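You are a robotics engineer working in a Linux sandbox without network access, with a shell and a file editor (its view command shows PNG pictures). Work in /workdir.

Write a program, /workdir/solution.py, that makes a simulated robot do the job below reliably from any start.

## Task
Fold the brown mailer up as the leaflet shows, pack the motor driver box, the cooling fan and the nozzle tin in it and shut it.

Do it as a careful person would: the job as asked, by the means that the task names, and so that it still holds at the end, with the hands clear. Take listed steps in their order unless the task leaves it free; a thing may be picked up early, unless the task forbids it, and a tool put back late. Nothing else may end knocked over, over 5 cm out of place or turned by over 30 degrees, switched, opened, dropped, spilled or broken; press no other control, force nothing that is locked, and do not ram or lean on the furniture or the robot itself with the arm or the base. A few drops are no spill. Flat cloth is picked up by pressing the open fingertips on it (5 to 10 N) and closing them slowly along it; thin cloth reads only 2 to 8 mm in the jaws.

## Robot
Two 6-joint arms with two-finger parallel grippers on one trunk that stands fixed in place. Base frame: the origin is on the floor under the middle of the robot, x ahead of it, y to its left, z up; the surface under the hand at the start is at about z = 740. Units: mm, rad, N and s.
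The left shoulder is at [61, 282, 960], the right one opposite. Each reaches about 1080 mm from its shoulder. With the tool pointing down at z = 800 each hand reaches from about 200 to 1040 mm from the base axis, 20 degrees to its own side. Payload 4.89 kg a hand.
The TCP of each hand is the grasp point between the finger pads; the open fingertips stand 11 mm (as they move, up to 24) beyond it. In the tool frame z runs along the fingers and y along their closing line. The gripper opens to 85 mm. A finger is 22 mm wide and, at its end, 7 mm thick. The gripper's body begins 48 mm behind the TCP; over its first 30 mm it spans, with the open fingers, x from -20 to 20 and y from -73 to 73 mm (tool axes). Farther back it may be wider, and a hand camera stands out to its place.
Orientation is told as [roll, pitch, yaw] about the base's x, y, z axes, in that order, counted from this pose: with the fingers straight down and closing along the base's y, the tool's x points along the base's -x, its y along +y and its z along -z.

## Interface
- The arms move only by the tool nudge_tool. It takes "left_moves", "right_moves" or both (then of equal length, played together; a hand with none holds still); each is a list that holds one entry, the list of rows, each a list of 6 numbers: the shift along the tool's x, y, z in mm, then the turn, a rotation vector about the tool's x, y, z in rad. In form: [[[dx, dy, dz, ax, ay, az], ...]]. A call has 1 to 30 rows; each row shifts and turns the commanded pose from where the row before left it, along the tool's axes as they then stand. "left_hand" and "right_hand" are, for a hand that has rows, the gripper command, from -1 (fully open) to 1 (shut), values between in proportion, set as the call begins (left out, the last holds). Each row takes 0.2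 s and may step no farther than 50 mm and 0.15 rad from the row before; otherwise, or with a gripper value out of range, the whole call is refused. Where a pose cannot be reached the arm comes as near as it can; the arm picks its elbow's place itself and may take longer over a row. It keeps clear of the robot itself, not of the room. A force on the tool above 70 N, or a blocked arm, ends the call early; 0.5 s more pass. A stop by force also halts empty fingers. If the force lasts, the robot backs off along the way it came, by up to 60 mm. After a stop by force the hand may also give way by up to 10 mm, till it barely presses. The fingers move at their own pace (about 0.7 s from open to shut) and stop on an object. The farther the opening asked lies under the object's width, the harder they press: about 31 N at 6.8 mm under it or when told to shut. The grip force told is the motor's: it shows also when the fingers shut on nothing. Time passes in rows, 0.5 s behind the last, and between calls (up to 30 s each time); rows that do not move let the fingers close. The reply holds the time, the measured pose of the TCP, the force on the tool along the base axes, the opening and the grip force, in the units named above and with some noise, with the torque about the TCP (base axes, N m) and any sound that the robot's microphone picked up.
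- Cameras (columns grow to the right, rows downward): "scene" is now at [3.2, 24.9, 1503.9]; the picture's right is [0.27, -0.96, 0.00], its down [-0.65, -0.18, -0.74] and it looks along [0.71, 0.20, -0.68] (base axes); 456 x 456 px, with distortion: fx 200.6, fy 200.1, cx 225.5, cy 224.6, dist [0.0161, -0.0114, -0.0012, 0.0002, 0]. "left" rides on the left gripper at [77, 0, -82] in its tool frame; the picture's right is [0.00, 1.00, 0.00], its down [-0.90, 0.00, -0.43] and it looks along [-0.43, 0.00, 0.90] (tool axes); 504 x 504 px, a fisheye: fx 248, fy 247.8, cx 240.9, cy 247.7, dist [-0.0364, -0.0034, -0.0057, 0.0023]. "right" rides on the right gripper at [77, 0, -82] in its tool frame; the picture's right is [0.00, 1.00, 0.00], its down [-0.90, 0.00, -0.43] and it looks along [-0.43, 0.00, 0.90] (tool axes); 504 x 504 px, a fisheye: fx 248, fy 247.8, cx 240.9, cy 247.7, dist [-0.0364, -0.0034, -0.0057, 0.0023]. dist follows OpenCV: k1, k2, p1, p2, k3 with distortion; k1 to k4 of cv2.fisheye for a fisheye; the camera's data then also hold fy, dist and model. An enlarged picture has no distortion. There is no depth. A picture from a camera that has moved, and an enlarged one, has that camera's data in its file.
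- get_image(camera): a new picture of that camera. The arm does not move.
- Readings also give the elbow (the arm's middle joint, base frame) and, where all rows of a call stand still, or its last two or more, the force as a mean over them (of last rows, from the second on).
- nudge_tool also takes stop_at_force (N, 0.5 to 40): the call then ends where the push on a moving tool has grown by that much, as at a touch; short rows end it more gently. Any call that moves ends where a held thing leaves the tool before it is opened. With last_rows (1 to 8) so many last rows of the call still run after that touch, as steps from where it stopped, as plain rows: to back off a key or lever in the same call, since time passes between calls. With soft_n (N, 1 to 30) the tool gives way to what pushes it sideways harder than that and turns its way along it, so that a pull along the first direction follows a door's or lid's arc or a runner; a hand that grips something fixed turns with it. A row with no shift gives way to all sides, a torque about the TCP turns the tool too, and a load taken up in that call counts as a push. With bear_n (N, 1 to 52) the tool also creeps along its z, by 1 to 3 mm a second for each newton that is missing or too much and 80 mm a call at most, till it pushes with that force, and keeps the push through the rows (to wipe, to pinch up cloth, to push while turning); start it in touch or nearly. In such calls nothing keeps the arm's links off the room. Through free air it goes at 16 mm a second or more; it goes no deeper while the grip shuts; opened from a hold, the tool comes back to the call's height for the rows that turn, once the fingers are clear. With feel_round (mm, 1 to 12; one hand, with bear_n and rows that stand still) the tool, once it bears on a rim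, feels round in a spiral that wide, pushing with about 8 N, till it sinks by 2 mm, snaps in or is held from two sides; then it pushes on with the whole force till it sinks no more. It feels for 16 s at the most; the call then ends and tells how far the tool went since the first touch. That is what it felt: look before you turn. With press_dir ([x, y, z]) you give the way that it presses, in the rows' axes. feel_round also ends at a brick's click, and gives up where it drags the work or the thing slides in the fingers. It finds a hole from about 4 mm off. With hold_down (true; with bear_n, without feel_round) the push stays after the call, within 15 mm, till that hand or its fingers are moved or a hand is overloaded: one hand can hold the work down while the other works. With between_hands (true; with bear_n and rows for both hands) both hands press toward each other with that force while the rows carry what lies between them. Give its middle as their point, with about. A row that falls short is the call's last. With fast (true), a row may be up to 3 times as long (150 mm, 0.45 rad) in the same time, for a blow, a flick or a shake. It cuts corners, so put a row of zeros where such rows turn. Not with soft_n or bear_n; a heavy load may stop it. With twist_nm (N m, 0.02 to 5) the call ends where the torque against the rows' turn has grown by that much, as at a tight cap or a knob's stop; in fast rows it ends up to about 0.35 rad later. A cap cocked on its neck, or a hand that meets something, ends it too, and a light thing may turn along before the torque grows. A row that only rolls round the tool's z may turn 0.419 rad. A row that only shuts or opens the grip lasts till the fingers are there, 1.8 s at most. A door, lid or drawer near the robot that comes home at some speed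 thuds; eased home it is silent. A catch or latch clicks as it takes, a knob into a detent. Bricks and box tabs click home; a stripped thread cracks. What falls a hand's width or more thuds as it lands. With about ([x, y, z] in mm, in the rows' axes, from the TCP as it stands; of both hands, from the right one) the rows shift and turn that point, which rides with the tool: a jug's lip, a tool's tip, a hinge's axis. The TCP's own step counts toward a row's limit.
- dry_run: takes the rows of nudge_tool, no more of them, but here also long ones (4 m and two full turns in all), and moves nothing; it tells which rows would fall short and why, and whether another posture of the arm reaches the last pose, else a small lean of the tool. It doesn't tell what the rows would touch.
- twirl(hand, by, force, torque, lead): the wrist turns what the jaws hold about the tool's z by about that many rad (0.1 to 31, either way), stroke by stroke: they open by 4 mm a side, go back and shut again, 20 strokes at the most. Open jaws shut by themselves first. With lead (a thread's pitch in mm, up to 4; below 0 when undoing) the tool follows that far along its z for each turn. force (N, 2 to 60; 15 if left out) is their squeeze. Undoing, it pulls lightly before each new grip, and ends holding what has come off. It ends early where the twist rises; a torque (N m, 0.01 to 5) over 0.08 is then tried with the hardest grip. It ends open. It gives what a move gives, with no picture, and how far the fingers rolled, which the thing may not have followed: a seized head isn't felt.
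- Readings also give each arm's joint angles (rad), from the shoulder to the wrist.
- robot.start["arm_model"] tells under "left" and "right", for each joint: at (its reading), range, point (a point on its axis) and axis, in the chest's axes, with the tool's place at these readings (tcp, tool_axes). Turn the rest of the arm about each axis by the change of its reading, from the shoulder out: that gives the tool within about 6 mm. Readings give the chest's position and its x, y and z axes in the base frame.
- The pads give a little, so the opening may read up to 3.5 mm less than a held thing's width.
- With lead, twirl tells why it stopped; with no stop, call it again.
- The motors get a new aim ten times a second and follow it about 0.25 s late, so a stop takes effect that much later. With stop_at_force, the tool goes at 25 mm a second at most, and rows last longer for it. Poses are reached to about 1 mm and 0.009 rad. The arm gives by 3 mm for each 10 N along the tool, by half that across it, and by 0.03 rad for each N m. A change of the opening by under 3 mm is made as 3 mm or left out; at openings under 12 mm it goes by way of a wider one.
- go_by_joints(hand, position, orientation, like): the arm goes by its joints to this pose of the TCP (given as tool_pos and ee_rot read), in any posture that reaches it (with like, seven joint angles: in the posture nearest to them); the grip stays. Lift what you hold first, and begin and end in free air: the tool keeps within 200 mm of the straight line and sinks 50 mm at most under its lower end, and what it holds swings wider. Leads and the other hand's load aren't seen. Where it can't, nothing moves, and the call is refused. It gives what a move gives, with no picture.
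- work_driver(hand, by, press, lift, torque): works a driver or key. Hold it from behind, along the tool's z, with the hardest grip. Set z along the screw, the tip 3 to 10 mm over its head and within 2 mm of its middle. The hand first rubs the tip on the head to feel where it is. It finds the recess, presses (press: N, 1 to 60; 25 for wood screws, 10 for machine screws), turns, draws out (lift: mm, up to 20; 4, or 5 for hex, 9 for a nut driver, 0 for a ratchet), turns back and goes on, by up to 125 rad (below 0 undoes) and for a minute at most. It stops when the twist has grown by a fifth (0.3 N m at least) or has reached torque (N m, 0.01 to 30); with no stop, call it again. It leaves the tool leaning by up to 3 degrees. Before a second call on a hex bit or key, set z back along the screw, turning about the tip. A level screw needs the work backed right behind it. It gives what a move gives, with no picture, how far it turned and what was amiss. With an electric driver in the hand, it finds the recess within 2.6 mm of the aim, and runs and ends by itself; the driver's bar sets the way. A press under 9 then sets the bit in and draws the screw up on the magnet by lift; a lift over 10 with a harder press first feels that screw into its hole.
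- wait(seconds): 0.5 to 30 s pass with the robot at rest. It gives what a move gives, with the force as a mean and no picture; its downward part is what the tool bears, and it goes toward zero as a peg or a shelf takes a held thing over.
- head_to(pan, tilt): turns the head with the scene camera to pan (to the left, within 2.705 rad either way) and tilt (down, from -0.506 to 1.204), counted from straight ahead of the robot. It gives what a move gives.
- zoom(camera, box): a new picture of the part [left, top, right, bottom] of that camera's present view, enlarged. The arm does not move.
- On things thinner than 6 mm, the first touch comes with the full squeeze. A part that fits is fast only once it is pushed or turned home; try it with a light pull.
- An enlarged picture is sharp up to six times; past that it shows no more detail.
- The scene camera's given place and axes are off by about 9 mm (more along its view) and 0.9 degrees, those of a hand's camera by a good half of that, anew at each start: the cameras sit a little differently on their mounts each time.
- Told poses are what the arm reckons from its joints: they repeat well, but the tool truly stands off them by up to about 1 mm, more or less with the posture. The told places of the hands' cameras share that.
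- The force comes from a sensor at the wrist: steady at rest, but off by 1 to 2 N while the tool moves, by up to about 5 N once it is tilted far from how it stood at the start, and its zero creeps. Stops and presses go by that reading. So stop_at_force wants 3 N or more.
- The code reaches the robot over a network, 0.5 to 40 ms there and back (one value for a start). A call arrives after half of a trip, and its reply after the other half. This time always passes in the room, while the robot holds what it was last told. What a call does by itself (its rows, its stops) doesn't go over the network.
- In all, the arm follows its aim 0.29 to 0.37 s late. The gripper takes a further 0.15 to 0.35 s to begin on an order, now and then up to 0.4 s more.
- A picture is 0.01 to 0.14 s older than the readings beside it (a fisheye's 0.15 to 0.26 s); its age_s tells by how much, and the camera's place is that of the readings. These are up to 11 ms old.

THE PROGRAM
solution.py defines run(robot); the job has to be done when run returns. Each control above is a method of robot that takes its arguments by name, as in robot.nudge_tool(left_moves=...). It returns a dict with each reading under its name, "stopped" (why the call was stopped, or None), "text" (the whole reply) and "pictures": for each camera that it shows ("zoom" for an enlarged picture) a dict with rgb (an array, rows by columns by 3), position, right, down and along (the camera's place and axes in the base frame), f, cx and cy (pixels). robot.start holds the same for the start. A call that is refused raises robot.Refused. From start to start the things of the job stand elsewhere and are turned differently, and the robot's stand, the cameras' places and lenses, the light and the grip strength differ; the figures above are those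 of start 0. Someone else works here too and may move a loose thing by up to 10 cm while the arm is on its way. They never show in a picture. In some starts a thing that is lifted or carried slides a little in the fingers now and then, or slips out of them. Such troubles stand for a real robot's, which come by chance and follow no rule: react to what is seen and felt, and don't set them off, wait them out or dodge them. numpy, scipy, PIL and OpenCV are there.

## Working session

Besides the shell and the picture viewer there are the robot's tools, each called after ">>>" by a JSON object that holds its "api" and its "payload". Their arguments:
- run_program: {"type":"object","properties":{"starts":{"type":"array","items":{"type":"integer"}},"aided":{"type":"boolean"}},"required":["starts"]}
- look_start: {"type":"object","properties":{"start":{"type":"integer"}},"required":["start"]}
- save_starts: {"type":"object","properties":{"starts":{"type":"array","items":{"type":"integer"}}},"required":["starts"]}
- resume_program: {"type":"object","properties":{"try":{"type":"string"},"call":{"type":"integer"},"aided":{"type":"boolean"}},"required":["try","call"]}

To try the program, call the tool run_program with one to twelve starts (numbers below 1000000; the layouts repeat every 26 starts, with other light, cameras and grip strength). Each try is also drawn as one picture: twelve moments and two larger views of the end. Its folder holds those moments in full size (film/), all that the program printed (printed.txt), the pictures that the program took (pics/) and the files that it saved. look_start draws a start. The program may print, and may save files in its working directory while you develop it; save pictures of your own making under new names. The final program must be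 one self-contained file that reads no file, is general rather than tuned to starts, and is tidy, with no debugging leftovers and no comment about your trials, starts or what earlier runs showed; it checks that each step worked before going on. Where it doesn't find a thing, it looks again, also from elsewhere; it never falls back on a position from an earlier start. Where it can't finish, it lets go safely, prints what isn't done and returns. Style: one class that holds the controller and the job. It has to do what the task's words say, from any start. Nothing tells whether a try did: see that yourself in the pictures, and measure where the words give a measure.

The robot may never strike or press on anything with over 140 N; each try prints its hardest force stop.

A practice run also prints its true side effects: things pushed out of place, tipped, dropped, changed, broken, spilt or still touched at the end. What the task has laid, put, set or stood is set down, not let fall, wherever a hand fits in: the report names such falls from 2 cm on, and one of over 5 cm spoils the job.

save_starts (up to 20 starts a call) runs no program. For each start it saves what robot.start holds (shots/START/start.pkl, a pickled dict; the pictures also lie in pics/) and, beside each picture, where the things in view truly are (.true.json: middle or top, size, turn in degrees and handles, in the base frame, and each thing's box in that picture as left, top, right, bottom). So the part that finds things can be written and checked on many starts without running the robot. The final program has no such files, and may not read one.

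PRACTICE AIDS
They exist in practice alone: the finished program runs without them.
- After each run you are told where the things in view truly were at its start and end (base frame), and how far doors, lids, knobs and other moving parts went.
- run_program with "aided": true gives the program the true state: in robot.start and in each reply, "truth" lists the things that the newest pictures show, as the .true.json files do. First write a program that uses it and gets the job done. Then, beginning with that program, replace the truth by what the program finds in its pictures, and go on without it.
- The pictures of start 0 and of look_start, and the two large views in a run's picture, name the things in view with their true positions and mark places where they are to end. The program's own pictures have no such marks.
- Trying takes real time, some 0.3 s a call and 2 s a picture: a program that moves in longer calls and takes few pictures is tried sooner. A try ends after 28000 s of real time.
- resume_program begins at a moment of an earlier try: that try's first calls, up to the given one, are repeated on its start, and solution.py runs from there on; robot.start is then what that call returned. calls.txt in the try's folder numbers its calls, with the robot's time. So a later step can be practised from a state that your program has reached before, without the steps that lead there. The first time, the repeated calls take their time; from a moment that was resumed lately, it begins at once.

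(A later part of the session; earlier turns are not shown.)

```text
truly, at the end (base frame, mm): brown mailer middle [715.0, -6.0, 741.0], turned -99.0 degrees; brown mailer right wall top middle [702.0, -90.0, 810.0], turned to 92.6 degrees (shut 90.0, open 0.0); brown mailer left wall top middle [727.0, 78.0, 810.0], turned to 93.1 degrees (shut 90.0, open 0.0); brown mailer right outer wall middle [701.0, -94.0, 776.0], turned to 89.6 degrees (shut 90.0, open 0.0); brown mailer left outer wall middle [728.0, 81.0, 776.0], turned to 89.6 degrees (shut 90.0, open 0.0); brown mailer right front ear middle [670.0, -85.0, 775.0], turned to 89.5 degrees (shut 90.0, open 0.0); brown mailer right lid wing middle [705.0, -80.0, 783.0], turned to 94.4 degrees (shut 90.0, open 0.0); brown mailer right inner wall middle [702.0, -87.0, 776.0], turned to 86.8 degrees (shut 90.0, open 0.0); brown mailer left lid wing middle [728.0, 68.0, 783.0], turned to 94.8 degrees (shut 90.0, open 0.0); brown mailer left inner wall middle [727.0, 74.0, 776.0], turned to 86.3 degrees (shut 90.0, open 0.0); brown mailer lid middle [715.0, -6.0, 808.0], turned to 91.5 degrees (shut 90.0, open 0.0); brown mailer front wall middle [658.0, 2.0, 776.0], turned to 89.3 degrees (shut 90.0, open 0.0); brown mailer tuck flap middle [661.0, 2.0, 775.0], turned to 88.1 degrees (shut 90.0, open 0.0)
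truly, parts that move: brown mailer left inner wall turns from 90 (shut) to 0 (open) degrees: 0 at the start, -0.1 to 135.3 on the way, 86.3 at the end; brown mailer left wall top turns from 90 (shut) to 0 (open) degrees: 0 at the start, -1.3 to 94.3 on the way, 93.1 at the end; brown mailer left outer wall turns from 90 (shut) to 0 (open) degrees: -0 at the start, -0.2 to 90.4 on the way, 89.6 at the end; brown mailer left back ear turns from 90 (shut) to 0 (open) degrees: 0 at the start, -77 to 172 on the way, 89.5 at the end; brown mailer left front ear turns from 90 (shut) to 0 (open) degrees: -0 at the start, -78.9 to 172 on the way, 89.5 at the end; brown mailer left lid wing turns from 90 (shut) to 0 (open) degrees: 0 at the start, 0 to 172 on the way, 94.8 at the end; brown mailer back wall turns from 90 (shut) to 0 (open) degrees: -0 at the start, -0 to 161 on the way, 90.9 at the end; brown mailer front wall turns from 90 (shut) to 0 (open) degrees: 0 at the start, 0 to 162 on the way, 89.3 at the end
The mailer is folded, packed and shut.

start 278: the program ran to its end; ended at 849 s after 613 calls; force stops 0; side effects: none; picture: runs/057_start278/film.png
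truly, at the start (base frame, mm): brown mailer middle [741.0, 125.0, 741.0], turned -113.0 degrees; motor driver box middle [648.0, 336.0, 748.0], turned -55.0 degrees; brown mailer inside top [745.0, 124.0, 743.0], turned -113.0 degrees; cooling fan middle [840.0, -122.0, 748.0], turned -26.0 degrees; nozzle tin middle [648.0, -306.0, 748.0], turned -156.0 degrees; brown mailer left front ear middle [700.0, 262.0, 741.0], turned to -0.0 degrees (shut 90.0, open 0.0); brown mailer left inner wall middle [817.0, 308.0, 741.0], turned to 0.0 degrees (shut 90.0, open 0.0); brown mailer left wall top middle [803.0, 274.0, 741.0], turned to 0.0 degrees (shut 90.0, open 0.0); brown mailer left outer wall middle [788.0, 239.0, 741.0], turned to -0.0 degrees (shut 90.0, open 0.0); brown mailer right inner wall middle [665.0, -57.0, 741.0], turned to 0.0 degrees (shut 90.0, open 0.0); brown mailer right wall top middle [679.0, -23.0, 741.0], turned to 0.0 degrees (shut 90.0, open 0.0); brown mailer front wall middle [657.0, 160.0, 741.0], turned to 0.0 degrees (shut 90.0, open 0.0); brown mailer left back ear middle [866.0, 193.0, 741.0], turned to 0.0 degrees (shut 90.0, open 0.0); brown mailer right outer wall middle [694.0, 12.0, 741.0], turned to -0.0 degrees (shut 90.0, open 0.0); brown mailer right front ear middle [616.0, 58.0, 741.0], turned to -0.0 degrees (shut 90.0, open 0.0); brown mailer back wall middle [825.0, 91.0, 741.0], turned to -0.0 degrees (shut 90.0, open 0.0)
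truly, at the end (base frame, mm): brown mailer middle [697.0, 8.0, 741.0], turned -98.0 degrees; brown mailer right wall top middle [685.0, -77.0, 810.0], turned to 93.3 degrees (shut 90.0, open 0.0); brown mailer left wall top middle [708.0, 92.0, 810.0], turned to 92.9 degrees (shut 90.0, open 0.0); brown mailer right front ear middle [654.0, -72.0, 775.0], turned to 89.5 degrees (shut 90.0, open 0.0); brown mailer right outer wall middle [685.0, -80.0, 776.0], turned to 89.6 degrees (shut 90.0, open 0.0); brown mailer right lid wing middle [688.0, -67.0, 783.0], turned to 94.2 degrees (shut 90.0, open 0.0); brown mailer left outer wall middle [709.0, 95.0, 776.0], turned to 89.6 degrees (shut 90.0, open 0.0); brown mailer right inner wall middle [686.0, -73.0, 776.0], turned to 86.1 degrees (shut 90.0, open 0.0); brown mailer left lid wing middle [709.0, 82.0, 783.0], turned to 93.8 degrees (shut 90.0, open 0.0); brown mailer left inner wall middle [708.0, 88.0, 776.0], turned to 86.5 degrees (shut 90.0, open 0.0); brown mailer lid middle [697.0, 8.0, 808.0], turned to 91.5 degrees (shut 90.0, open 0.0); brown mailer front wall middle [641.0, 15.0, 776.0], turned to 89.3 degrees (shut 90.0, open 0.0); brown mailer tuck flap middle [644.0, 15.0, 775.0], turned to 88.1 degrees (shut 90.0, open 0.0)
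truly, parts that move: brown mailer left front ear turns from 90 (shut) to 0 (open) degrees: -0 at the start, -78.8 to 172 on the way, 89.5 at the end; brown mailer left inner wall turns from 90 (shut) to 0 (open) degrees: 0 at the start, 0 to 135.1 on the way, 86.5 at the end; brown mailer left wall top turns from 90 (shut) to 0 (open) degrees: 0 at the start, -1.2 to 94.2 on the way, 92.9 at the end; brown mailer left outer wall turns from 90 (shut) to 0 (open) degrees: -0 at the start, -0.3 to 90.4 on the way, 89.6 at the end; brown mailer right inner wall turns from 90 (shut) to 0 (open) degrees: 0 at the start, 0 to 133.2 on the way, 86.1 at the end; brown mailer right wall top turns from 90 (shut) to 0 (open) degrees: 0 at the start, -0.1 to 95.3 on the way, 93.3 at the end; brown mailer front wall turns from 90 (shut) to 0 (open) degrees: 0 at the start, 0 to 162 on the way, 89.3 at the end; brown mailer left back ear turns from 90 (shut) to 0 (open) degrees: 0 at the start, -76.4 to 171.9 on the way, 89.5 at the end
The mailer is folded, packed and shut.

start 279: the program ran to its end; ended at 759 s after 556 calls; force stops 0; side effects: none; picture: runs/057_start279/film.png
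truly, at the start (base frame, mm): brown mailer middle [748.0, -1.0, 741.0], turned -113.0 degrees; motor driver box middle [669.0, 342.0, 748.0], turned 139.0 degrees; brown mailer inside top [751.0, -3.0, 743.0], turned -113.0 degrees; cooling fan middle [796.0, -321.0, 748.0], turned 80.0 degrees; nozzle tin middle [681.0, -328.0, 748.0], turned -176.0 degrees; brown mailer right inner wall middle [670.0, -184.0, 741.0], turned to 0.0 degrees (shut 90.0, open 0.0); brown mailer right wall top middle [685.0, -150.0, 741.0], turned to 0.0 degrees (shut 90.0, open 0.0); brown mailer left front ear middle [708.0, 135.0, 741.0], turned to -0.0 degrees (shut 90.0, open 0.0); brown mailer right outer wall middle [700.0, -115.0, 741.0], turned to -0.0 degrees (shut 90.0, open 0.0); brown mailer front wall middle [664.0, 34.0, 741.0], turned to 0.0 degrees (shut 90.0, open 0.0); brown mailer right back ear middle [787.0, -138.0, 741.0], turned to 0.0 degrees (shut 90.0, open 0.0); brown mailer right front ear middle [622.0, -68.0, 741.0], turned to -0.0 degrees (shut 90.0, open 0.0); brown mailer left wall top middle [810.0, 147.0, 741.0], turned to 0.0 degrees (shut 90.0, open 0.0); brown mailer left inner wall middle [825.0, 181.0, 741.0], turned to 0.0 degrees (shut 90.0, open 0.0); brown mailer left outer wall middle [795.0, 112.0, 741.0], turned to -0.0 degrees (shut 90.0, open 0.0); brown mailer right lid wing middle [874.0, -166.0, 741.0], turned to 0.0 degrees (shut 90.0, open 0.0)
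truly, at the end (base frame, mm): brown mailer middle [696.0, 6.0, 741.0], turned -97.0 degrees; brown mailer right wall top middle [685.0, -79.0, 810.0], turned to 93.7 degrees (shut 90.0, open 0.0); brown mailer left wall top middle [707.0, 90.0, 810.0], turned to 92.7 degrees (shut 90.0, open 0.0); brown mailer right front ear middle [654.0, -75.0, 775.0], turned to 89.5 degrees (shut 90.0, open 0.0); brown mailer right outer wall middle [685.0, -82.0, 776.0], turned to 89.6 degrees (shut 90.0, open 0.0); brown mailer right lid wing middle [688.0, -69.0, 783.0], turned to 94.0 degrees (shut 90.0, open 0.0); brown mailer right inner wall middle [686.0, -75.0, 776.0], turned to 85.7 degrees (shut 90.0, open 0.0); brown mailer left outer wall middle [707.0, 93.0, 776.0], turned to 89.6 degrees (shut 90.0, open 0.0); brown mailer left lid wing middle [707.0, 80.0, 783.0], turned to 93.9 degrees (shut 90.0, open 0.0); brown mailer left inner wall middle [706.0, 86.0, 776.0], turned to 86.7 degrees (shut 90.0, open 0.0); brown mailer lid middle [696.0, 5.0, 808.0], turned to 91.5 degrees (shut 90.0, open 0.0); brown mailer front wall middle [640.0, 13.0, 776.0], turned to 89.4 degrees (shut 90.0, open 0.0); brown mailer tuck flap middle [643.0, 12.0, 775.0], turned to 88.2 degrees (shut 90.0, open 0.0)
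truly, parts that move: brown mailer right inner wall turns from 90 (shut) to 0 (open) degrees: 0 at the start, -0.1 to 134.4 on the way, 85.7 at the end; brown mailer right wall top turns from 90 (shut) to 0 (open) degrees: 0 at the start, -0.2 to 95.1 on the way, 93.7 at the end; brown mailer left front ear turns from 90 (shut) to 0 (open) degrees: -0 at the start, -78.8 to 172 on the way, 89.5 at the end; brown mailer right outer wall turns from 90 (shut) to 0 (open) degrees: -0 at the start, -0 to 90.4 on the way, 89.6 at the end; brown mailer front wall turns from 90 (shut) to 0 (open) degrees: 0 at the start, 0 to 161.9 on the way, 89.4 at the end; brown mailer right back ear turns from 90 (shut) to 0 (open) degrees: 0 at the start, -72.8 to 170.9 on the way, 89.5 at the end; brown mailer right front ear turns from 90 (shut) to 0 (open) degrees: -0 at the start, -78.8 to 167.8 on the way, 89.5 at the end; brown mailer left wall top turns from 90 (shut) to 0 (open) degrees: 0 at the start, -1.2 to 94.1 on the way, 92.7 at the end
The mailer is folded, packed and shut.

start 280: the program ran to its end; ended at 904 s after 636 calls; force stops 0; side effects: none; picture: runs/057_start280/film.png
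truly, at the start (base frame, mm): brown mailer middle [758.0, 145.0, 741.0], turned -61.0 degrees; motor driver box middle [722.0, 431.0, 748.0], turned 144.0 degrees; brown mailer inside top [761.0, 147.0, 743.0], turned -61.0 degrees; cooling fan middle [692.0, -230.0, 748.0], turned -38.0 degrees; nozzle tin middle [806.0, -238.0, 748.0], turned -160.0 degrees; brown mailer left wall top middle [680.0, 285.0, 741.0], turned to 0.0 degrees (shut 90.0, open 0.0); brown mailer left inner wall middle [661.0, 318.0, 741.0], turned to 0.0 degrees (shut 90.0, open 0.0); brown mailer left outer wall middle [698.0, 252.0, 741.0], turned to -0.0 degrees (shut 90.0, open 0.0); brown mailer left back ear middle [783.0, 284.0, 741.0], turned to 0.0 degrees (shut 90.0, open 0.0); brown mailer left front ear middle [626.0, 198.0, 741.0], turned to -0.0 degrees (shut 90.0, open 0.0); brown mailer left lid wing middle [865.0, 322.0, 741.0], turned to 0.0 degrees (shut 90.0, open 0.0); brown mailer back wall middle [837.0, 189.0, 741.0], turned to -0.0 degrees (shut 90.0, open 0.0); brown mailer front wall middle [678.0, 101.0, 741.0], turned to 0.0 degrees (shut 90.0, open 0.0); brown mailer lid middle [915.0, 232.0, 741.0], turned to -0.0 degrees (shut 90.0, open 0.0); brown mailer right front ear middle [733.0, 5.0, 741.0], turned to -0.0 degrees (shut 90.0, open 0.0); brown mailer right back ear middle [889.0, 92.0, 741.0], turned to 0.0 degrees (shut 90.0, open 0.0)
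truly, at the end (base frame, mm): brown mailer middle [696.0, 59.0, 741.0], turned -95.0 degrees; brown mailer right wall top middle [689.0, -26.0, 810.0], turned to 92.9 degrees (shut 90.0, open 0.0); brown mailer left wall top middle [704.0, 144.0, 810.0], turned to 92.4 degrees (shut 90.0, open 0.0); brown mailer right front ear middle [657.0, -23.0, 775.0], turned to 89.5 degrees (shut 90.0, open 0.0); brown mailer right outer wall middle [688.0, -29.0, 776.0], turned to 89.6 degrees (shut 90.0, open 0.0); brown mailer left outer wall middle [705.0, 147.0, 776.0], turned to 89.6 degrees (shut 90.0, open 0.0); brown mailer right lid wing middle [691.0, -16.0, 783.0], turned to 94.4 degrees (shut 90.0, open 0.0); brown mailer right inner wall middle [689.0, -22.0, 776.0], turned to 86.5 degrees (shut 90.0, open 0.0); brown mailer left lid wing middle [705.0, 134.0, 783.0], turned to 93.8 degrees (shut 90.0, open 0.0); brown mailer left inner wall middle [704.0, 140.0, 776.0], turned to 87.0 degrees (shut 90.0, open 0.0); brown mailer lid middle [697.0, 59.0, 808.0], turned to 91.5 degrees (shut 90.0, open 0.0); brown mailer front wall middle [640.0, 64.0, 776.0], turned to 89.3 degrees (shut 90.0, open 0.0); brown mailer tuck flap middle [643.0, 64.0, 775.0], turned to 88.1 degrees (shut 90.0, open 0.0)
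truly, parts that move: brown mailer left wall top turns from 90 (shut) to 0 (open) degrees: 0 at the start, -1.1 to 94 on the way, 92.4 at the end; brown mailer left inner wall turns from 90 (shut) to 0 (open) degrees: 0 at the start, -0.1 to 135.3 on the way, 87 at the end; brown mailer left outer wall turns from 90 (shut) to 0 (open) degrees: -0 at the start, -0 to 90.5 on the way, 89.6 at the end; brown mailer left back ear turns from 90 (shut) to 0 (open) degrees: 0 at the start, -76.5 to 172 on the way, 89.5 at the end; brown mailer left front ear turns from 90 (shut) to 0 (open) degrees: -0 at the start, -78.9 to 172 on the way, 89.5 at the end; brown mailer left lid wing turns from 90 (shut) to 0 (open) degrees: 0 at the start, 0 to 172 on the way, 93.8 at the end; brown mailer back wall turns from 90 (shut) to 0 (open) degrees: -0 at the start, -0 to 160.8 on the way, 90.9 at the end; brown mailer front wall turns from 90 (shut) to 0 (open) degrees: 0 at the start, 0 to 162 on the way, 89.3 at the end
Trying again, because stopped in row 2 (right hand): the held thing left the tool; the commanded pose is now the measured one.
The mailer is folded, packed and shut.

start 281: the program ran to its end; ended at 768 s after 553 calls; force stops 0; side effects: none; picture: runs/057_start281/film.png
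truly, at the start (base frame, mm): brown mailer middle [762.0, -48.0, 741.0], turned -108.0 degrees; motor driver box middle [699.0, 229.0, 748.0], turned 61.0 degrees; brown mailer inside top [766.0, -49.0, 743.0], turned -108.0 degrees; cooling fan middle [792.0, -354.0, 748.0], turned -111.0 degrees; nozzle tin middle [682.0, -405.0, 748.0], turned -69.0 degrees; brown mailer left front ear middle [710.0, 84.0, 741.0], turned to -0.0 degrees (shut 90.0, open 0.0); brown mailer left inner wall middle [822.0, 141.0, 741.0], turned to 0.0 degrees (shut 90.0, open 0.0); brown mailer left wall top middle [811.0, 105.0, 741.0], turned to 0.0 degrees (shut 90.0, open 0.0); brown mailer right inner wall middle [702.0, -237.0, 741.0], turned to 0.0 degrees (shut 90.0, open 0.0); brown mailer left outer wall middle [800.0, 69.0, 741.0], turned to -0.0 degrees (shut 90.0, open 0.0); brown mailer right wall top middle [713.0, -201.0, 741.0], turned to 0.0 degrees (shut 90.0, open 0.0); brown mailer right front ear middle [643.0, -126.0, 741.0], turned to -0.0 degrees (shut 90.0, open 0.0); brown mailer right outer wall middle [725.0, -165.0, 741.0], turned to -0.0 degrees (shut 90.0, open 0.0); brown mailer front wall middle [676.0, -20.0, 741.0], turned to 0.0 degrees (shut 90.0, open 0.0); brown mailer left back ear middle [881.0, 30.0, 741.0], turned to 0.0 degrees (shut 90.0, open 0.0); brown mailer right back ear middle [814.0, -180.0, 741.0], turned to 0.0 degrees (shut 90.0, open 0.0)
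truly, at the end (base frame, mm): brown mailer middle [706.0, -26.0, 741.0], turned -102.0 degrees; brown mailer right wall top middle [688.0, -109.0, 810.0], turned to 92.7 degrees (shut 90.0, open 0.0); brown mailer left wall top middle [723.0, 57.0, 810.0], turned to 91.1 degrees (shut 90.0, open 0.0); brown mailer right outer wall middle [688.0, -113.0, 776.0], turned to 89.6 degrees (shut 90.0, open 0.0); brown mailer right front ear middle [657.0, -103.0, 775.0], turned to 89.5 degrees (shut 90.0, open 0.0); brown mailer right lid wing middle [691.0, -100.0, 784.0], turned to 93.2 degrees (shut 90.0, open 0.0); brown mailer right inner wall middle [689.0, -106.0, 776.0], turned to 86.7 degrees (shut 90.0, open 0.0); brown mailer left outer wall middle [724.0, 61.0, 776.0], turned to 89.6 degrees (shut 90.0, open 0.0); brown mailer left lid wing middle [722.0, 47.0, 784.0], turned to 94.5 degrees (shut 90.0, open 0.0); brown mailer left inner wall middle [722.0, 54.0, 776.0], turned to 88.3 degrees (shut 90.0, open 0.0); brown mailer lid middle [706.0, -26.0, 809.0], turned to 90.3 degrees (shut 90.0, open 0.0); brown mailer tuck flap middle [653.0, -15.0, 777.0], turned to 89.4 degrees (shut 90.0, open 0.0); brown mailer front wall middle [650.0, -14.0, 776.0], turned to 89.3 degrees (shut 90.0, open 0.0)
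truly, parts that move: brown mailer left front ear turns from 90 (shut) to 0 (open) degrees: -0 at the start, -78.8 to 172 on the way, 89.5 at the end; brown mailer left inner wall turns from 90 (shut) to 0 (open) degrees: 0 at the start, 0 to 134.5 on the way, 88.3 at the end; brown mailer left wall top turns from 90 (shut) to 0 (open) degrees: 0 at the start, -1.2 to 94.1 on the way, 91.1 at the end; brown mailer right inner wall turns from 90 (shut) to 0 (open) degrees: 0 at the start, 0 to 133.1 on the way, 86.7 at the end; brown mailer left outer wall turns from 90 (shut) to 0 (open) degrees: -0 at the start, -0 to 90.4 on the way, 89.6 at the end; brown mailer right wall top turns from 90 (shut) to 0 (open) degrees: 0 at the start, -0.2 to 94.4 on the way, 92.7 at the end; brown mailer right front ear turns from 90 (shut) to 0 (open) degrees: -0 at the start, -78.8 to 170.5 on the way, 89.5 at the end; brown mailer right outer wall turns from 90 (shut) to 0 (open) degrees: -0 at the start, -0 to 90.4 on the way, 89.6 at the end
The mailer is folded, packed and shut.

start 282: the program ran to its end; ended at 720 s after 508 calls; force stops 0; side effects: none; picture: runs/057_start282/film.png
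truly, at the start (base frame, mm): brown mailer middle [708.0, -41.0, 741.0], turned -89.0 degrees; motor driver box middle [861.0, 219.0, 748.0], turned -173.0 degrees; brown mailer inside top [712.0, -41.0, 743.0], turned -89.0 degrees; cooling fan middle [755.0, -345.0, 748.0], turned 143.0 degrees; nozzle tin middle [947.0, -241.0, 748.0], turned -53.0 degrees; brown mailer right inner wall middle [710.0, -239.0, 741.0], turned to 0.0 degrees (shut 90.0, open 0.0); brown mailer right wall top middle [709.0, -201.0, 741.0], turned to 0.0 degrees (shut 90.0, open 0.0); brown mailer right front ear middle [619.0, -152.0, 741.0], turned to -0.0 degrees (shut 90.0, open 0.0); brown mailer right outer wall middle [709.0, -164.0, 741.0], turned to -0.0 degrees (shut 90.0, open 0.0); brown mailer left inner wall middle [706.0, 158.0, 741.0], turned to 0.0 degrees (shut 90.0, open 0.0); brown mailer left front ear middle [617.0, 69.0, 741.0], turned to -0.0 degrees (shut 90.0, open 0.0); brown mailer left wall top middle [706.0, 120.0, 741.0], turned to 0.0 degrees (shut 90.0, open 0.0); brown mailer left outer wall middle [706.0, 82.0, 741.0], turned to -0.0 degrees (shut 90.0, open 0.0); brown mailer right back ear middle [798.0, -150.0, 741.0], turned to 0.0 degrees (shut 90.0, open 0.0); brown mailer front wall middle [617.0, -41.0, 741.0], turned to -0.0 degrees (shut 90.0, open 0.0); brown mailer left back ear middle [796.0, 70.0, 741.0], turned to 0.0 degrees (shut 90.0, open 0.0)
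truly, at the end (base frame, mm): brown mailer middle [711.0, -14.0, 741.0], turned -99.0 degrees; brown mailer right wall top middle [698.0, -98.0, 810.0], turned to 93.6 degrees (shut 90.0, open 0.0); brown mailer left wall top middle [724.0, 70.0, 810.0], turned to 92.7 degrees (shut 90.0, open 0.0); brown mailer right outer wall middle [698.0, -102.0, 776.0], turned to 89.6 degrees (shut 90.0, open 0.0); brown mailer right front ear middle [667.0, -93.0, 775.0], turned to 89.5 degrees (shut 90.0, open 0.0); brown mailer left outer wall middle [725.0, 74.0, 776.0], turned to 89.6 degrees (shut 90.0, open 0.0); brown mailer right lid wing middle [702.0, -89.0, 783.0], turned to 94.0 degrees (shut 90.0, open 0.0); brown mailer right inner wall middle [699.0, -94.0, 776.0], turned to 85.8 degrees (shut 90.0, open 0.0); brown mailer left lid wing middle [724.0, 60.0, 783.0], turned to 94.3 degrees (shut 90.0, open 0.0); brown mailer left inner wall middle [723.0, 66.0, 776.0], turned to 86.7 degrees (shut 90.0, open 0.0); brown mailer lid middle [712.0, -14.0, 808.0], turned to 91.5 degrees (shut 90.0, open 0.0); brown mailer front wall middle [655.0, -5.0, 776.0], turned to 89.3 degrees (shut 90.0, open 0.0); brown mailer tuck flap middle [658.0, -6.0, 775.0], turned to 88.1 degrees (shut 90.0, open 0.0)
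truly, parts that move: brown mailer right inner wall turns from 90 (shut) to 0 (open) degrees: 0 at the start, 0 to 134.1 on the way, 85.8 at the end; brown mailer right wall top turns from 90 (shut) to 0 (open) degrees: 0 at the start, -0.2 to 95.1 on the way, 93.6 at the end; brown mailer right front ear turns from 90 (shut) to 0 (open) degrees: -0 at the start, -78.9 to 170.6 on the way, 89.5 at the end; brown mailer right outer wall turns from 90 (shut) to 0 (open) degrees: -0 at the start, -0 to 90.4 on the way, 89.6 at the end; brown mailer left inner wall turns from 90 (shut) to 0 (open) degrees: 0 at the start, 0 to 136 on the way, 86.7 at the end; brown mailer left front ear turns from 90 (shut) to 0 (open) degrees: -0 at the start, -78.9 to 172 on the way, 89.5 at the end; brown mailer left wall top turns from 90 (shut) to 0 (open) degrees: 0 at the start, -1.1 to 94.3 on the way, 92.7 at the end; brown mailer left outer wall turns from 90 (shut) to 0 (open) degrees: -0 at the start, -0.2 to 90.4 on the way, 89.6 at the end
The mailer is folded, packed and shut.

start 283: the program ran to its end; ended at 797 s after 554 calls; force stops 0; side effects: none; picture: runs/057_start283/film.png
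truly, at the start (base frame, mm): brown mailer middle [743.0, 206.0, 741.0], turned -119.0 degrees; motor driver box middle [726.0, 446.0, 748.0], turned -39.0 degrees; brown mailer inside top [747.0, 204.0, 743.0], turned -119.0 degrees; cooling fan middle [903.0, -176.0, 748.0], turned 127.0 degrees; nozzle tin middle [653.0, -95.0, 748.0], turned -95.0 degrees; brown mailer front wall middle [664.0, 250.0, 741.0], turned to 0.0 degrees (shut 90.0, open 0.0); brown mailer left front ear middle [719.0, 346.0, 741.0], turned to -0.0 degrees (shut 90.0, open 0.0); brown mailer right front ear middle [611.0, 154.0, 741.0], turned to -0.0 degrees (shut 90.0, open 0.0); brown mailer right inner wall middle [646.0, 33.0, 741.0], turned to 0.0 degrees (shut 90.0, open 0.0); brown mailer right wall top middle [665.0, 66.0, 741.0], turned to 0.0 degrees (shut 90.0, open 0.0); brown mailer right outer wall middle [683.0, 99.0, 741.0], turned to -0.0 degrees (shut 90.0, open 0.0); brown mailer left outer wall middle [804.0, 313.0, 741.0], turned to -0.0 degrees (shut 90.0, open 0.0); brown mailer left wall top middle [822.0, 346.0, 741.0], turned to 0.0 degrees (shut 90.0, open 0.0); brown mailer right back ear middle [768.0, 66.0, 741.0], turned to 0.0 degrees (shut 90.0, open 0.0); brown mailer left inner wall middle [840.0, 378.0, 741.0], turned to 0.0 degrees (shut 90.0, open 0.0); brown mailer back wall middle [823.0, 161.0, 741.0], turned to -0.0 degrees (shut 90.0, open 0.0)
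truly, at the end (base frame, mm): brown mailer middle [699.0, 8.0, 741.0], turned -98.0 degrees; brown mailer right wall top middle [687.0, -76.0, 810.0], turned to 93.1 degrees (shut 90.0, open 0.0); brown mailer left wall top middle [711.0, 93.0, 810.0], turned to 93.2 degrees (shut 90.0, open 0.0); brown mailer right front ear middle [656.0, -71.0, 775.0], turned to 89.5 degrees (shut 90.0, open 0.0); brown mailer right outer wall middle [687.0, -79.0, 776.0], turned to 89.6 degrees (shut 90.0, open 0.0); brown mailer left outer wall middle [712.0, 96.0, 776.0], turned to 89.6 degrees (shut 90.0, open 0.0); brown mailer right lid wing middle [690.0, -66.0, 783.0], turned to 94.4 degrees (shut 90.0, open 0.0); brown mailer right inner wall middle [688.0, -72.0, 776.0], turned to 86.3 degrees (shut 90.0, open 0.0); brown mailer left lid wing middle [712.0, 82.0, 783.0], turned to 94.2 degrees (shut 90.0, open 0.0); brown mailer left inner wall middle [711.0, 89.0, 776.0], turned to 86.2 degrees (shut 90.0, open 0.0); brown mailer lid middle [700.0, 8.0, 808.0], turned to 91.5 degrees (shut 90.0, open 0.0); brown mailer front wall middle [643.0, 16.0, 776.0], turned to 89.3 degrees (shut 90.0, open 0.0); brown mailer tuck flap middle [646.0, 16.0, 775.0], turned to 88.1 degrees (shut 90.0, open 0.0)
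truly, parts that move: brown mailer front wall turns from 90 (shut) to 0 (open) degrees: 0 at the start, 0 to 162 on the way, 89.3 at the end; brown mailer left front ear turns from 90 (shut) to 0 (open) degrees: -0 at the start, -78.9 to 172 on the way, 89.5 at the end; brown mailer right front ear turns from 90 (shut) to 0 (open) degrees: -0 at the start, -78.9 to 169.5 on the way, 89.5 at the end; brown mailer right inner wall turns from 90 (shut) to 0 (open) degrees: 0 at the start, 0 to 133.9 on the way, 86.3 at the end; brown mailer right wall top turns from 90 (shut) to 0 (open) degrees: 0 at the start, -1.2 to 94.4 on the way, 93.1 at the end; brown mailer right outer wall turns from 90 (shut) to 0 (open) degrees: -0 at the start, -0 to 90.4 on the way, 89.6 at the end; brown mailer left outer wall turns from 90 (shut) to 0 (open) degrees: -0 at the start, -0 to 90.5 on the way, 89.6 at the end; brown mailer left wall top turns from 90 (shut) to 0 (open) degrees: 0 at the start, -1.2 to 94.5 on the way, 93.2 at the end
The mailer is folded, packed and shut.
```

```bash
cd /workdir && cat dev/check.py | head -50 && python3 dev/check.py 'runs/057*' && ls runs/057_start272 && grep -n -i "stop" runs/057_start272/calls.txt | head
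```

```text
import sys,glob,json,cv2,numpy as np
tiles=[]
for d in sorted(glob.glob(sys.argv[1])):
    best=None
    for f in sorted(glob.glob(d+'/pics/*_left.json')+glob.glob(d+'/pics/*_right.json')):
        c=json.load(open(f))
        if abs(c['position'][2]-(740+175+11+82))<4 and abs(c['along'][2]+0.9)<0.02: best=f
    a=cv2.imread(best[:-4]+'png'); a=cv2.resize(a[130:330,140:340],(210,210))
    z=sorted(glob.glob(d+'/pics/*_zoom.png'))[-1]; b=cv2.imread(z); h=len(b); b=cv2.resize(b[h//5:h*4//5,h//5:h*4//5],(210,210))
    t=np.hstack([a,b]); cv2.putText(t,d.split('start')[-1],(4,16),0,0.55,(0,0,255),2); tiles.append(t)
while len(tiles)%3: tiles.append(tiles[0]*0)
cv2.imwrite('pics/check.png',np.vstack([np.hstack(tiles[k:k+3]) for k in range(0,len(tiles),3)]))
calls.txt
film
film.png
pics
printed.txt
solution.py
```

```bash
cd /workdir && sed -n 420,900p solution.py
```

```text
    bare = table & ~own
    if bare.sum() < 50:
        return 0.0, middle[:2], 0.0
    values = np.dstack([np.log(rgb[..., 0] + 10), 3 * warmth])
    local = cv2.blur(np.dstack([values * bare[..., None], bare]), (round(130 / step),) * 2)
    values = (values - (local[..., :2] + 1e-3 * np.median(values[bare], 0)) / (local[..., 2:] + 1e-3)) * ~own[..., None]
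    hits = []
    for yaw in np.arange(0, LOOKS[name][0], 3 * step):
        shape, pattern = stamp(name, yaw, view["position"], middle, step)
        window = grown(shape, round(12 / step))
        ring = window - grown(shape, math.ceil(4 / step))
        power = (weighed((values ** 2).sum(2), window) + 0.01 * window.sum()) * (pattern ** 2).sum()
        apart = np.minimum(1, weighed(table | own, ring) / ring.sum() / 0.85)
        hits.append(peak(weighed(values, pattern) / np.sqrt(power) * apart ** 2, points, yaw))
    return max(hits, key=lambda hit: hit[0])


def search_tray(name, view, mount, pose):
    """Best match of an item's warmth against the card inside the tray: score, middle and heading."""
    top = 2 * HALF + ITEMS[name][2]
    points = grid(pose, 70 + MARGIN, 1, top)
    rgb = from_above(view, mount, points, 1)[0]
    warmth, card, _ = colours(rgb)
    u, v = np.abs(np.moveaxis((points[..., :2] - pose[:2]) @ spin(pose[2])[:2, :2], -1, 0))
    inside = (u < 82) & (v < 57)
    if (card & inside).sum() < 1000:
        return 0.0, pose[:2], 0.0
    values = 3 * (warmth - np.median(warmth[card & inside])) * inside
    values = np.minimum(values, rgb[..., 0] / np.median(rgb[card & inside, 0]) * 0.8)
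    hits = []
    for yaw in np.arange(0, LOOKS[name][0], 2):
        shape, pattern = stamp(name, yaw, view["position"], vec(*pose[:2], TABLE + top), 1)
        pattern = (pattern[..., 1] - CARD_WARMTH) * shape
        scores = (2 * weighed(values, pattern) - weighed(values ** 2, grown(shape, 2))) / (pattern ** 2).sum()
        hits.append(peak(scores, points, yaw))
    return max(hits, key=lambda hit: hit[0])


class MailerJob:
    """The controller and the job."""

    # ---- Moving the hands

    def __init__(self, robot):
        self.robot = robot
        self.reading = robot.start
        self.aim = {hand: self.pose(hand) for hand in HAND.values()}
        self.opening = {hand: max(0.0, min(85.0, robot.start[f"{hand}_gripper_width"])) for hand in HAND.values()}
        self.origin, self.yaw, self.angles = vec(0, 0, TABLE), 0.0, {}
        self.clicks, self.locked = 0, set()
        self.mounts = {camera: np.zeros(6) for camera in ("scene", "left", "right")}
        self.wide = self.table = self.spots = self.bare = None
        self.bias = np.zeros(3)
        self.places, self.lifted, self.packed = {}, set(), set()
        self.holding, self.load = {}, None

    def pose(self, hand):
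        rot = Rotation.from_euler("xyz", self.reading[f"{hand}_ee_rot"]).as_matrix() @ DOWN
        return np.array(self.reading[f"{hand}_tool_pos"], float), rot

    def rows(self, hand, path, step, pivot):
        """Rows that lead the commanded pose along the path, with the pivot on straight lines, and the pose after each."""
        pos, rot = self.aim[hand]
        rows, poses = [], []
        for goal, goal_rot, *pace in path:
            twist = Rotation.from_matrix(rot.T @ goal_rot).as_rotvec()
            begin, end = pos + rot @ pivot, goal + goal_rot @ pivot
            stride = pace[0] if pace and pace[0] else step
            way = np.linalg.norm(end - begin)
            swing = np.linalg.norm(np.cross(twist, pivot))
            count = max(1, math.ceil(max(way / stride, (way + swing) / 49.5, np.linalg.norm(twist) / 0.148)))
            part = Rotation.from_rotvec(twist / count).as_matrix()
            for k in range(1, count + 1):
                ahead = begin + (end - begin) * k / count - rot @ part @ pivot
                rows.append([float(x) for x in (*(rot.T @ (ahead - pos)), *(twist / count))])
                pos, rot = ahead, rot @ part
                poses.append((pos, rot))
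        return rows, poses

    def move(self, paths, step=45.0, openings=None, pivot=(0, 0, 0), carrying=False, **options):
        """Leads one hand or both along paths of base-frame poses; true if it ended at a touch that was asked for."""
        plans = {hand: self.rows(hand, path, step, vec(*pivot)) for hand, path in paths.items()}
        total = max(len(rows) for rows, _ in plans.values())
        for rows, poses in plans.values():
            poses += [poses[-1]] * (total - len(rows))
            rows += [[0.0] * 6] * (total - len(rows))
        for first in range(0, total, 30):
            call = dict(options)
            for hand, (rows, _) in plans.items():
                call[f"{hand}_moves"] = [rows[first:first + 30]]
                if first == 0 and (openings or {}).get(hand) is not None:
                    self.opening[hand] = openings[hand]
                    call[f"{hand}_hand"] = 1 - 2 * openings[hand] / 85
            self.reading = self.robot.nudge_tool(**call)
            stopped = self.reading["stopped"] or ("out of reach" if "out of reach" in self.reading["text"] else None)
            self.clicks += self.reading["text"].count("click")
            for hand, (_, poses) in plans.items():
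                self.aim[hand] = self.pose(hand) if stopped else poses[min(first + 30, total) - 1]
            if stopped and "stop_at_force" in options and "left the tool" not in stopped and "reach" not in stopped:
                return True
            if stopped and (carrying or "left the tool" not in stopped):
                raise RuntimeError(stopped)
            if stopped:
                row = re.search(r"row (\d+)", stopped)
                done = min(first + (int(row.group(1)) if row else 1), total) - 1
                return self.move({hand: poses[done:] for hand, (_, poses) in plans.items()}, 49, None, pivot, **options)

    @staticmethod
    def fingertip(side, opening, finger):
        """Tool-frame place of the fingertips' middle (finger 0) or of one pad's tip (finger 1 or -1)."""
        return vec(0, -side * finger * opening / 2, tip_reach(opening))

    def path(self, side, points, opening=None, finger=0):
        """Base-frame poses for fingertip places and attitudes in the mailer's frame, mirrored for the left hand."""
        tip = self.fingertip(side, self.opening[HAND[side]] if opening is None else opening, finger)
        frame = spin(self.yaw) @ np.diag([float(side), 1, 1])
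        poses = []
        for point, att, *pace in points:
            rot = frame @ att @ np.diag([1.0, side, 1])
            poses.append((self.origin + frame @ vec(*point) - rot @ tip, rot, *pace))
        return poses

    def go(self, side, points, opening=None, step=45.0, finger=0, **options):
        """Leads the fingertips through places and attitudes in the mailer's frame."""
        hand = HAND[side]
        pivot = self.fingertip(side, self.opening[hand] if opening is None else opening, finger)
        return self.move({hand: self.path(side, points, opening, finger)}, step, {hand: opening}, pivot, **options)

    def tip(self, side, finger=0, aimed=False):
        """Measured or commanded place of the fingertips in the mailer's frame, mirrored for the left."""
        hand = HAND[side]
        pos, rot = self.aim[hand] if aimed else self.pose(hand)
        tip = pos + rot @ self.fingertip(side, self.opening[hand], finger)
        return vec(side, 1, 1) * (spin(self.yaw).T @ (tip - self.origin))

    def settle(self, side):
        """In free air the measured place tells where the commanded one is."""
        hand = HAND[side]
        self.aim[hand] = (self.pose(hand)[0], self.aim[hand][1])

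    def width(self, side):
        return self.reading[f"{HAND[side]}_gripper_width"]

    def force(self, side):
        return vec(side, 1, 1) * (spin(self.yaw).T @ np.array(self.reading[f"{HAND[side]}_wrist_force"]))

    def bear(self, side, way, newtons, points=(), rows=0, finger=0, **options):
        """Pushes with a force in a direction of the mailer's frame, first at rest and then along the points."""
        hand = HAND[side]
        way = spin(self.yaw) @ (vec(side, 1, 1) * way)
        path = [self.aim[hand]] * rows + self.path(side, points, None, finger)
        press = [float(x) for x in self.aim[hand][1].T @ way]
        self.move({hand: path}, bear_n=newtons, press_dir=press, **options)
        pos, rot = self.aim[hand]
        self.aim[hand] = (pos + way * (way @ (self.pose(hand)[0] - pos) + GIVE * newtons), rot)

    def still(self, side, rows=1, opening=None):
        hand = HAND[side]
        self.move({hand: [self.aim[hand]] * rows}, openings={hand: opening})

    def let_go(self, side, height=110):
        """Lifts a hand straight off what it presses on."""
        hand = HAND[side]
        self.holding.pop(side, None)
        self.move({hand: [(self.aim[hand][0] + height * UP, self.aim[hand][1])]})
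        self.settle(side)

    # ---- Seeing

    @property
    def place(self):
        return vec(*self.origin[:2], self.yaw)

    def look(self, camera, centre=None, half=0):
        """A new picture; the scene camera's can be enlarged about a place."""
        if centre is None:
            picture = self.robot.get_image(camera=camera)["pictures"][camera]
        else:
            wide = {**self.wide, "frame": np.eye(3)}
            size = len(wide["rgb"])
            reach = int(np.clip(wide["f"] * half / ((centre - wide["position"]) @ wide["along"]), size / 12, size / 2 - 1))
            x, y = (int(value) for value in np.clip(pixels(wide, centre, self.mounts[camera]), reach, size - 1 - reach))
            picture = self.robot.zoom(camera=camera, box=[x - reach, y - reach, x + reach, y + reach])["pictures"]["zoom"]
        frame = np.eye(3) if camera == "scene" else self.pose(camera)[1]
        position = np.array(picture["position"]) + self.bias
        return {**picture, "rgb": picture["rgb"].astype(np.float32), "position": position, "camera": camera, "frame": frame}

    def pause(self):
        self.reading = self.robot.wait(seconds=0.5)

    def look_at_mailer(self, half=300):
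        return self.look("scene", in_base(self.place, vec(0, 60, 30)), half)

    def inboard(self, spot):
        """The shift that brings a wrist far enough from the table's ends for the forearm to miss what stands there."""
        heading, _, end = self.table
        across = vec(-sin(heading), cos(heading), 0)[:len(spot)]
        return across * (np.clip(spot @ across, end + 170, end + TABLE_WIDTH - 180) - spot @ across)

    def rest(self, *sides, ahead=10, aside=330):
        """Lifts these hands to where their cameras overlook the table on either side of the mailer."""
        heading, edge, _ = self.table
        for side in sides:
            if side in self.holding:
                self.let_go(side, 60)
            pos, rot = self.aim[HAND[side]]
            spot = spin(heading) @ vec(edge + ahead, (self.origin @ spin(heading))[1] - side * aside, TABLE + 330)
            spot = within_reach(side, spot + self.inboard(spot), 510, 800)
            lifted = within_reach(side, vec(*pos[:2], max(pos[2], TABLE + 230)), 0, 860 + 260 * math.hypot(*rot[:2, 2]))
            self.move({HAND[side]: [(lifted, rot), (spot, spin(heading) @ DOWN)]}, openings={HAND[side]: 85})

    def find_blank(self):
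        """Looks for the flat blank with the head, which turns if need be."""
        pan, tilt = self.robot.start["head pan, tilt"]
        for aside in (0, 0.5, -0.5):
            self.reading = self.robot.head_to(pan=pan + aside, tilt=tilt)
            self.wide = self.look("scene")
            centre = vec(750 * math.cos(pan + aside), 750 * math.sin(pan + aside), TABLE)
            score, place = search_mailer(self.wide, self.mounts["scene"], {}, centre, 450, range(-180, 180, 5))
            if score > 0.5:
                self.origin, self.yaw = vec(*place[:2], TABLE), place[2]
                return
        raise RuntimeError("the mailer is not in sight")

    def own_fit(self, view):
        """The blank's pose as one picture alone has it."""
        mount = self.mounts[view["camera"]]
        place = search_mailer(view, mount, {}, self.origin, 70, self.yaw + np.arange(-6, 7, 3))[1]
        return fit([view], self.mounts, place, {})[0]

    def calibrate(self):
        """Finds how the cameras sit on their mounts from pictures of the flat blank, and returns these pictures."""
        views = [self.look_at_mailer()]
        for side, hand in HAND.items():
            way = in_base(self.place, vec(0, 40, 0))[:2] - SHOULDER[side]
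            reach = min(np.linalg.norm(way), 800)
            for back, aside, height, roll in ((150, 0, 230, 0), (20, 110, 270, 70), (20, -110, 270, -70)):
                spot = vec(*SHOULDER[side], TABLE + height) + spin(bearing(way)) @ vec(reach - back, aside, 0)
                self.move({hand: [(spot, spin(bearing(way) + roll) @ DOWN)]})
                self.pause()
                views.append(self.look(hand))
            self.rest(side)
        views.append(self.look_at_mailer())
        own = [self.own_fit(view) for view in views]
        if np.abs(own[0] - own[-1]).max() > 2:
            raise RuntimeError("the mailer was moved")
        edges = [find_edges(view, self.mounts[view["camera"]], place, {}, 3) for view, place in zip(views, own)]
        place, mounts = np.median(own, 0), self.mounts
        for slack in (20, 4, 1):
            place, _, mounts, _ = solve(views, edges, mounts, place, {}, (), tuple(mounts), slack)
        place, _, mounts, count = fit(views, mounts, place, {}, (), tuple(mounts), (4, 3))
        if count < 400:
            raise RuntimeError("the blank's outline is not clear")
        self.origin, self.yaw, self.mounts = vec(*place[:2], TABLE), place[2], mounts
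        return views

    def map_table(self, views):
        self.spots = grid(self.origin, 800, 5)
        self.bare = bare_table(views, self.mounts, self.spots, self.origin)
        self.table = table_frame(self.spots[self.bare > 0], self.origin)

    def overview(self):
        self.pause()
        views = [self.look("left"), self.look("right")]
        return views + [self.look("scene", self.origin + (80, aside, 0), 380) for aside in (-300, 300)]

    def match(self, name, view, centre, half, step):
        mount = self.mounts[view["camera"]]
        return search_item(name, view, mount, grown(silhouette(view, mount, self.place, self.angles), 2), centre, half, step)

    def find_items(self, names, views):
        """Notes where most pictures show each of these items."""
        for name in names:
            self.places.pop(name, None)
            found = [self.match(name, view, self.origin + (60, 0, 0), 620, 4) for view in views]
            taken = [spot for spot, _ in self.places.values()]
            found = [hit for hit in found if hit[0] > 0.5 and all(np.linalg.norm(hit[1] - spot) > 35 for spot in taken)]
            votes = [sum(other[0] - 0.5 for other in found if np.linalg.norm(hit[1] - other[1]) < 25) + hit[0] for hit in found]
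            if found:
                self.places[name] = found[int(np.argmax(votes))][1:]

    def whereabouts(self, name):
        """Where an item lies; if that is not known, the hands look for it from several places."""
        for ahead, aside in ((10, 330), (60, 150), (160, 300), (60, 480)):
            if name not in self.places:
                self.rest(1, -1, ahead=ahead, aside=aside)
                self.find_items([name], self.overview())
        if name not in self.places:
            raise RuntimeError(f"the {name} is not in sight")
        return self.places[name][0]

    def survey(self):
        """Finds the blank, the table's edges and the items."""
        self.move({hand: [(vec(*self.aim[hand][0][:2], TABLE + 390), self.aim[hand][1])] for hand in HAND.values()})
        self.find_blank()
        self.map_table(self.overview())
        self.rest(1, -1)
        views = self.calibrate() + self.overview()
        self.map_table(views)
        self.find_items(ITEMS, views[1:])

    def evidence(self, view):
        """1 where a picture shows card and -1 where it shows bare table; the table's brown rim is left out."""
        heading, edge, end = self.table
        corners = oblong(edge - 200, edge + 4, end - 100, end + TABLE_WIDTH + 100)
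        outline = np.linspace(corners, np.roll(corners, -1, 0), 60, endpoint=False, axis=1).reshape(-1, 3)
        counted = np.ones(view["rgb"].shape[:2], np.uint8)
        cv2.fillPoly(counted, [np.int32(pixels(view, in_base((0, 0, heading), outline), self.mounts[view["camera"]]))], 0)
        _, card, table = colours(view["rgb"])
        return counted * (card.astype(np.float32) - table)

    def agreement(self, views, angles):
        """How much more card than table the pictures show where the mailer would be."""
        masks = [silhouette(view, self.mounts[view["camera"]], self.place, angles) for view in views]
        return sum(float((view["evidence"] * mask).sum()) for view, mask in zip(views, masks))

    def refined(self, views, angles):
        free = [name for name, angle in angles.items() if abs(angle) > 3 and name not in self.locked]
        return fit(views, self.mounts, self.place, angles, free)

    def locate(self, **expected):
        """Measures the mailer's pose and the named creases, whose likely angles are given; returns how far it has moved."""
        self.angles.update(expected)
        self.pause()
        views = [self.look_at_mailer(), self.look("left"), self.look("right")]
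        for view in views:
            view["evidence"] = self.evidence(view)
        believed = self.place
        guess = search_mailer(views[0], self.mounts["scene"], self.angles, believed, 130, believed[2] + np.arange(-60, 61, 4))[1]
        if np.linalg.norm((guess - believed) * (1, 1, 2)) > 10:
            stayed, moved = (fit(views, self.mounts, place, self.angles) for place in (believed, guess))
            if moved[3] > 1.5 * stayed[3] + 20:
                self.origin, self.yaw = vec(*moved[0][:2], TABLE), moved[0][2]
        scanned, trials = dict(self.angles), np.arange(-60.0, 99, 3)
        for name, angle in expected.items():
            scores = [self.agreement(views, {**scanned, name: trial}) - 1.5 * abs(trial - angle) for trial in trials]
            scanned[name] = trials[np.argmax(scores)]
        place, angles, _, count = self.refined(views, self.angles)
        if any(abs(scanned[name] - angles[name]) > 4 for name in expected):
            other = self.refined(views, scanned)
            if other[3] > count + 4:
                place, angles, _, count = other
        self.origin, self.yaw = vec(*place[:2], TABLE), place[2]
        self.angles.update({name: angles[name] for name in expected})
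        if count < 50:
            raise RuntimeError("the mailer's outline is not clear")
        return np.linalg.norm((place - believed) * (1, 1, 2))

    # ---- Holding the mailer and handling the items

    def hold(self, side, point, att, opening, newtons, via=()):
        """Presses the mailer on the table, without a sideways push that would make it creep."""
        if self.holding.get(side) == point:
            return
        if side in self.holding:
            self.let_go(side)
        u, v, z = point
        hover = ((u, v, max(90, z + 30)), att)
        self.go(side, [*via, hover], opening)
        if self.locate() > 25:
            raise RuntimeError("the mailer was moved")
        self.go(side, [hover, ((u, v, z + 14), att, 30), ((u, v, z + 6), att, 8)])
        unloaded = self.force(side)
        self.holding[side] = point
        self.go(side, [(point, att, 6)])
        self.bear(side, -UP, newtons, rows=5, hold_down=True)
        ease = 0.25 * (self.force(side) - unloaded) * (1, 1, 0)
        self.bear(side, -UP, newtons, [(self.tip(side, aimed=True) + ease, att)] * 3, hold_down=True)
        if abs(self.tip(side)[2] - z) > 6 or self.locate() > 12:
            raise RuntimeError("the holding hand is not on its place")

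    def brace(self, side):
        """Holds the tray by the top of a side wall, clear of the lid's way."""
        self.hold(side, (83.5, -10, 77), attitude(0, 70, 0), 0, 32, [((150, -15, 135), attitude(0, 60, 0))])

    @staticmethod
    def nearer_side(spot):
        return min(HAND, key=lambda side: np.linalg.norm(spot[:2] - SHOULDER[side]))

    @staticmethod
    def grip_pose(name, spot, heading, lean, height=0.0, tilt=0.0):
        """Pose of a hand that holds an item whose underside is this high above a spot of the table."""
        frame = spin(heading) @ turn((1, 0, 0), tilt)
        rot = frame @ turn((0, -1, 0), lean) @ DOWN
        pinch = vec(*spot[:2], TABLE + height) + frame[:, 2] * (12 + lean / 20)
        return pinch - rot[:, 2] * (tip_reach(ITEMS[name][1]) - 5.5), rot

    def neighbours(self, name):
        return [spot for other, (spot, _) in self.places.items() if other != name]

    def grip_heading(self, name, wanted):
        """A heading near the wanted one at which the jaws fit the item and miss its neighbours."""
        spot, yaw = self.places[name]

        def cost(heading):
            fingers = [spot + sign * 45 * vec(-sin(heading), cos(heading)) for sign in (1, -1)]
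            gaps = [np.linalg.norm(finger - other) for other in self.neighbours(name) for finger in fingers]
            return abs(heading - wanted) + 10 * max(0, 58 - min(gaps + [99]))
        return min((wanted + wrapped(yaw + k - wanted) for k in range(0, 360, {DRIVER: 180, FAN: 90, TIN: 15}[name])), key=cost)

    def slide(self, name, side, start, end, lean=0):
        """Drags an item under the shut fingertips, between two places in the mailer's frame."""
        def at(place, height):
            return (side * place[0], place[1], height), attitude(0, lean, bearing(way * (side, 1)))
        way, top = end - start, ITEMS[name][2]
        self.go(side, [at(start, 150), at(start, top + 28)], 0)
        self.go(side, [at(start, top + 5)], step=6, stop_at_force=5)
        self.bear(side, -UP, 8, rows=6)
        self.go(side, [at(end, self.tip(side, aimed=True)[2])] * 3, step=3 + np.linalg.norm(way) / 20)
        self.let_go(side, 130)

    def cramped(self, spot):
        """The shift by which an item has to leave the tray's side or the table's end for a hand to fit round it."""
        u, v = self.in_tray(spot)
        if self.locked and abs(u) < 175 and abs(v) < 150:
            return spin(self.yaw)[:2, 0] * (math.copysign(190, u) - u)
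        return self.inboard(spot)

    def pick(self, name, side, wanted, lean):
        """Finds the item from close by, grips it and lifts it a little."""
        hand, width = HAND[side], ITEMS[name][1]
        height = 110
        self.rest(-side)
        for _ in range(8):
            spot, heading = self.places[name][0], self.grip_heading(name, wanted)
            above = self.grip_pose(name, spot + self.cramped(spot), heading, lean, height)
            pos, rot = self.aim[hand]
            level = max(pos[2], above[0][2])
            way = [(vec(*pos[:2], level), rot), (vec(*above[0][:2], level), above[1]), above]
            self.move({hand: way}, openings={hand: 76})
            self.pause()
            view = self.look(hand)
            score, seen, yaw = self.match(name, view, spot, 150, 2)
            score, seen, yaw = self.match(name, view, seen, 6, 1)
            if score < 0.55:
                raise RuntimeError(f"the {name} is not where it was seen")
            self.places[name] = (seen, yaw)
            shift, change = self.cramped(seen), np.linalg.norm(seen - spot)
            if change < 30 and np.linalg.norm(shift) > 12:
                self.slide(name, side, self.in_tray(seen), self.in_tray(seen + 1.3 * shift), 20)
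                self.places[name], height = (seen + shift, yaw), 110
            elif height < 50 and change < 8 and abs(self.grip_heading(name, heading) - heading) < 12:
                break
            else:
                height = 40 if change < 30 else 110
        else:
            raise RuntimeError(f"the {name} does not lie still")
        heading = self.grip_heading(name, heading)
        self.move({hand: [self.grip_pose(name, seen, heading, lean, 16)]}, 15)
        if self.move({hand: [self.grip_pose(name, seen, heading, lean)]}, 6, stop_at_force=12):
            raise RuntimeError(f"the fingers met something beside the {name}")
        self.still(side, 1, width - 9)
        if not self.holds(name, side):
            raise RuntimeError(f"the {name} is not in the jaws")
        self.load = (name, side, seen, heading, lean)
        self.move({hand: [self.grip_pose(name, seen, heading, lean, 24)]}, 12, carrying=True)

    def holds(self, name, side):
        return abs(self.width(side) - ITEMS[name][1]) < 5.5

    def set_down(self, spot, heading, floor=0.0, tilt=0.0, room=20):
        """Lowers the carried item till it touches, and opens the jaws."""
        name, side, _, _, lean = self.load
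        hand = HAND[side]
        self.pause()
        self.move({hand: [self.grip_pose(name, spot, heading, lean, floor - 2.5, tilt)]}, 3, carrying=True, stop_at_force=4)
        early = self.pose(hand)[0][2] - self.grip_pose(name, spot, heading, lean, floor, tilt)[0][2]
        if not self.holds(name, side):
            raise RuntimeError(f"the {name} slipped out")
        if early > 22:
            raise RuntimeError(f"the {name} came down on something")
        self.still(side, 4, ITEMS[name][1] + room)
        self.load, self.places[name] = None, (spot[:2], heading)
        self.move({hand: [self.grip_pose(name, spot, heading, lean, floor + 24, tilt)]}, 10)

    def put_back(self):
        """Sets the carried item down where it was taken."""
        name, side, spot, heading, lean = self.load
        pos, rot = self.pose(HAND[side])
        above = self.grip_pose(name, spot, heading, lean, 90)
        if self.holds(name, side):
```

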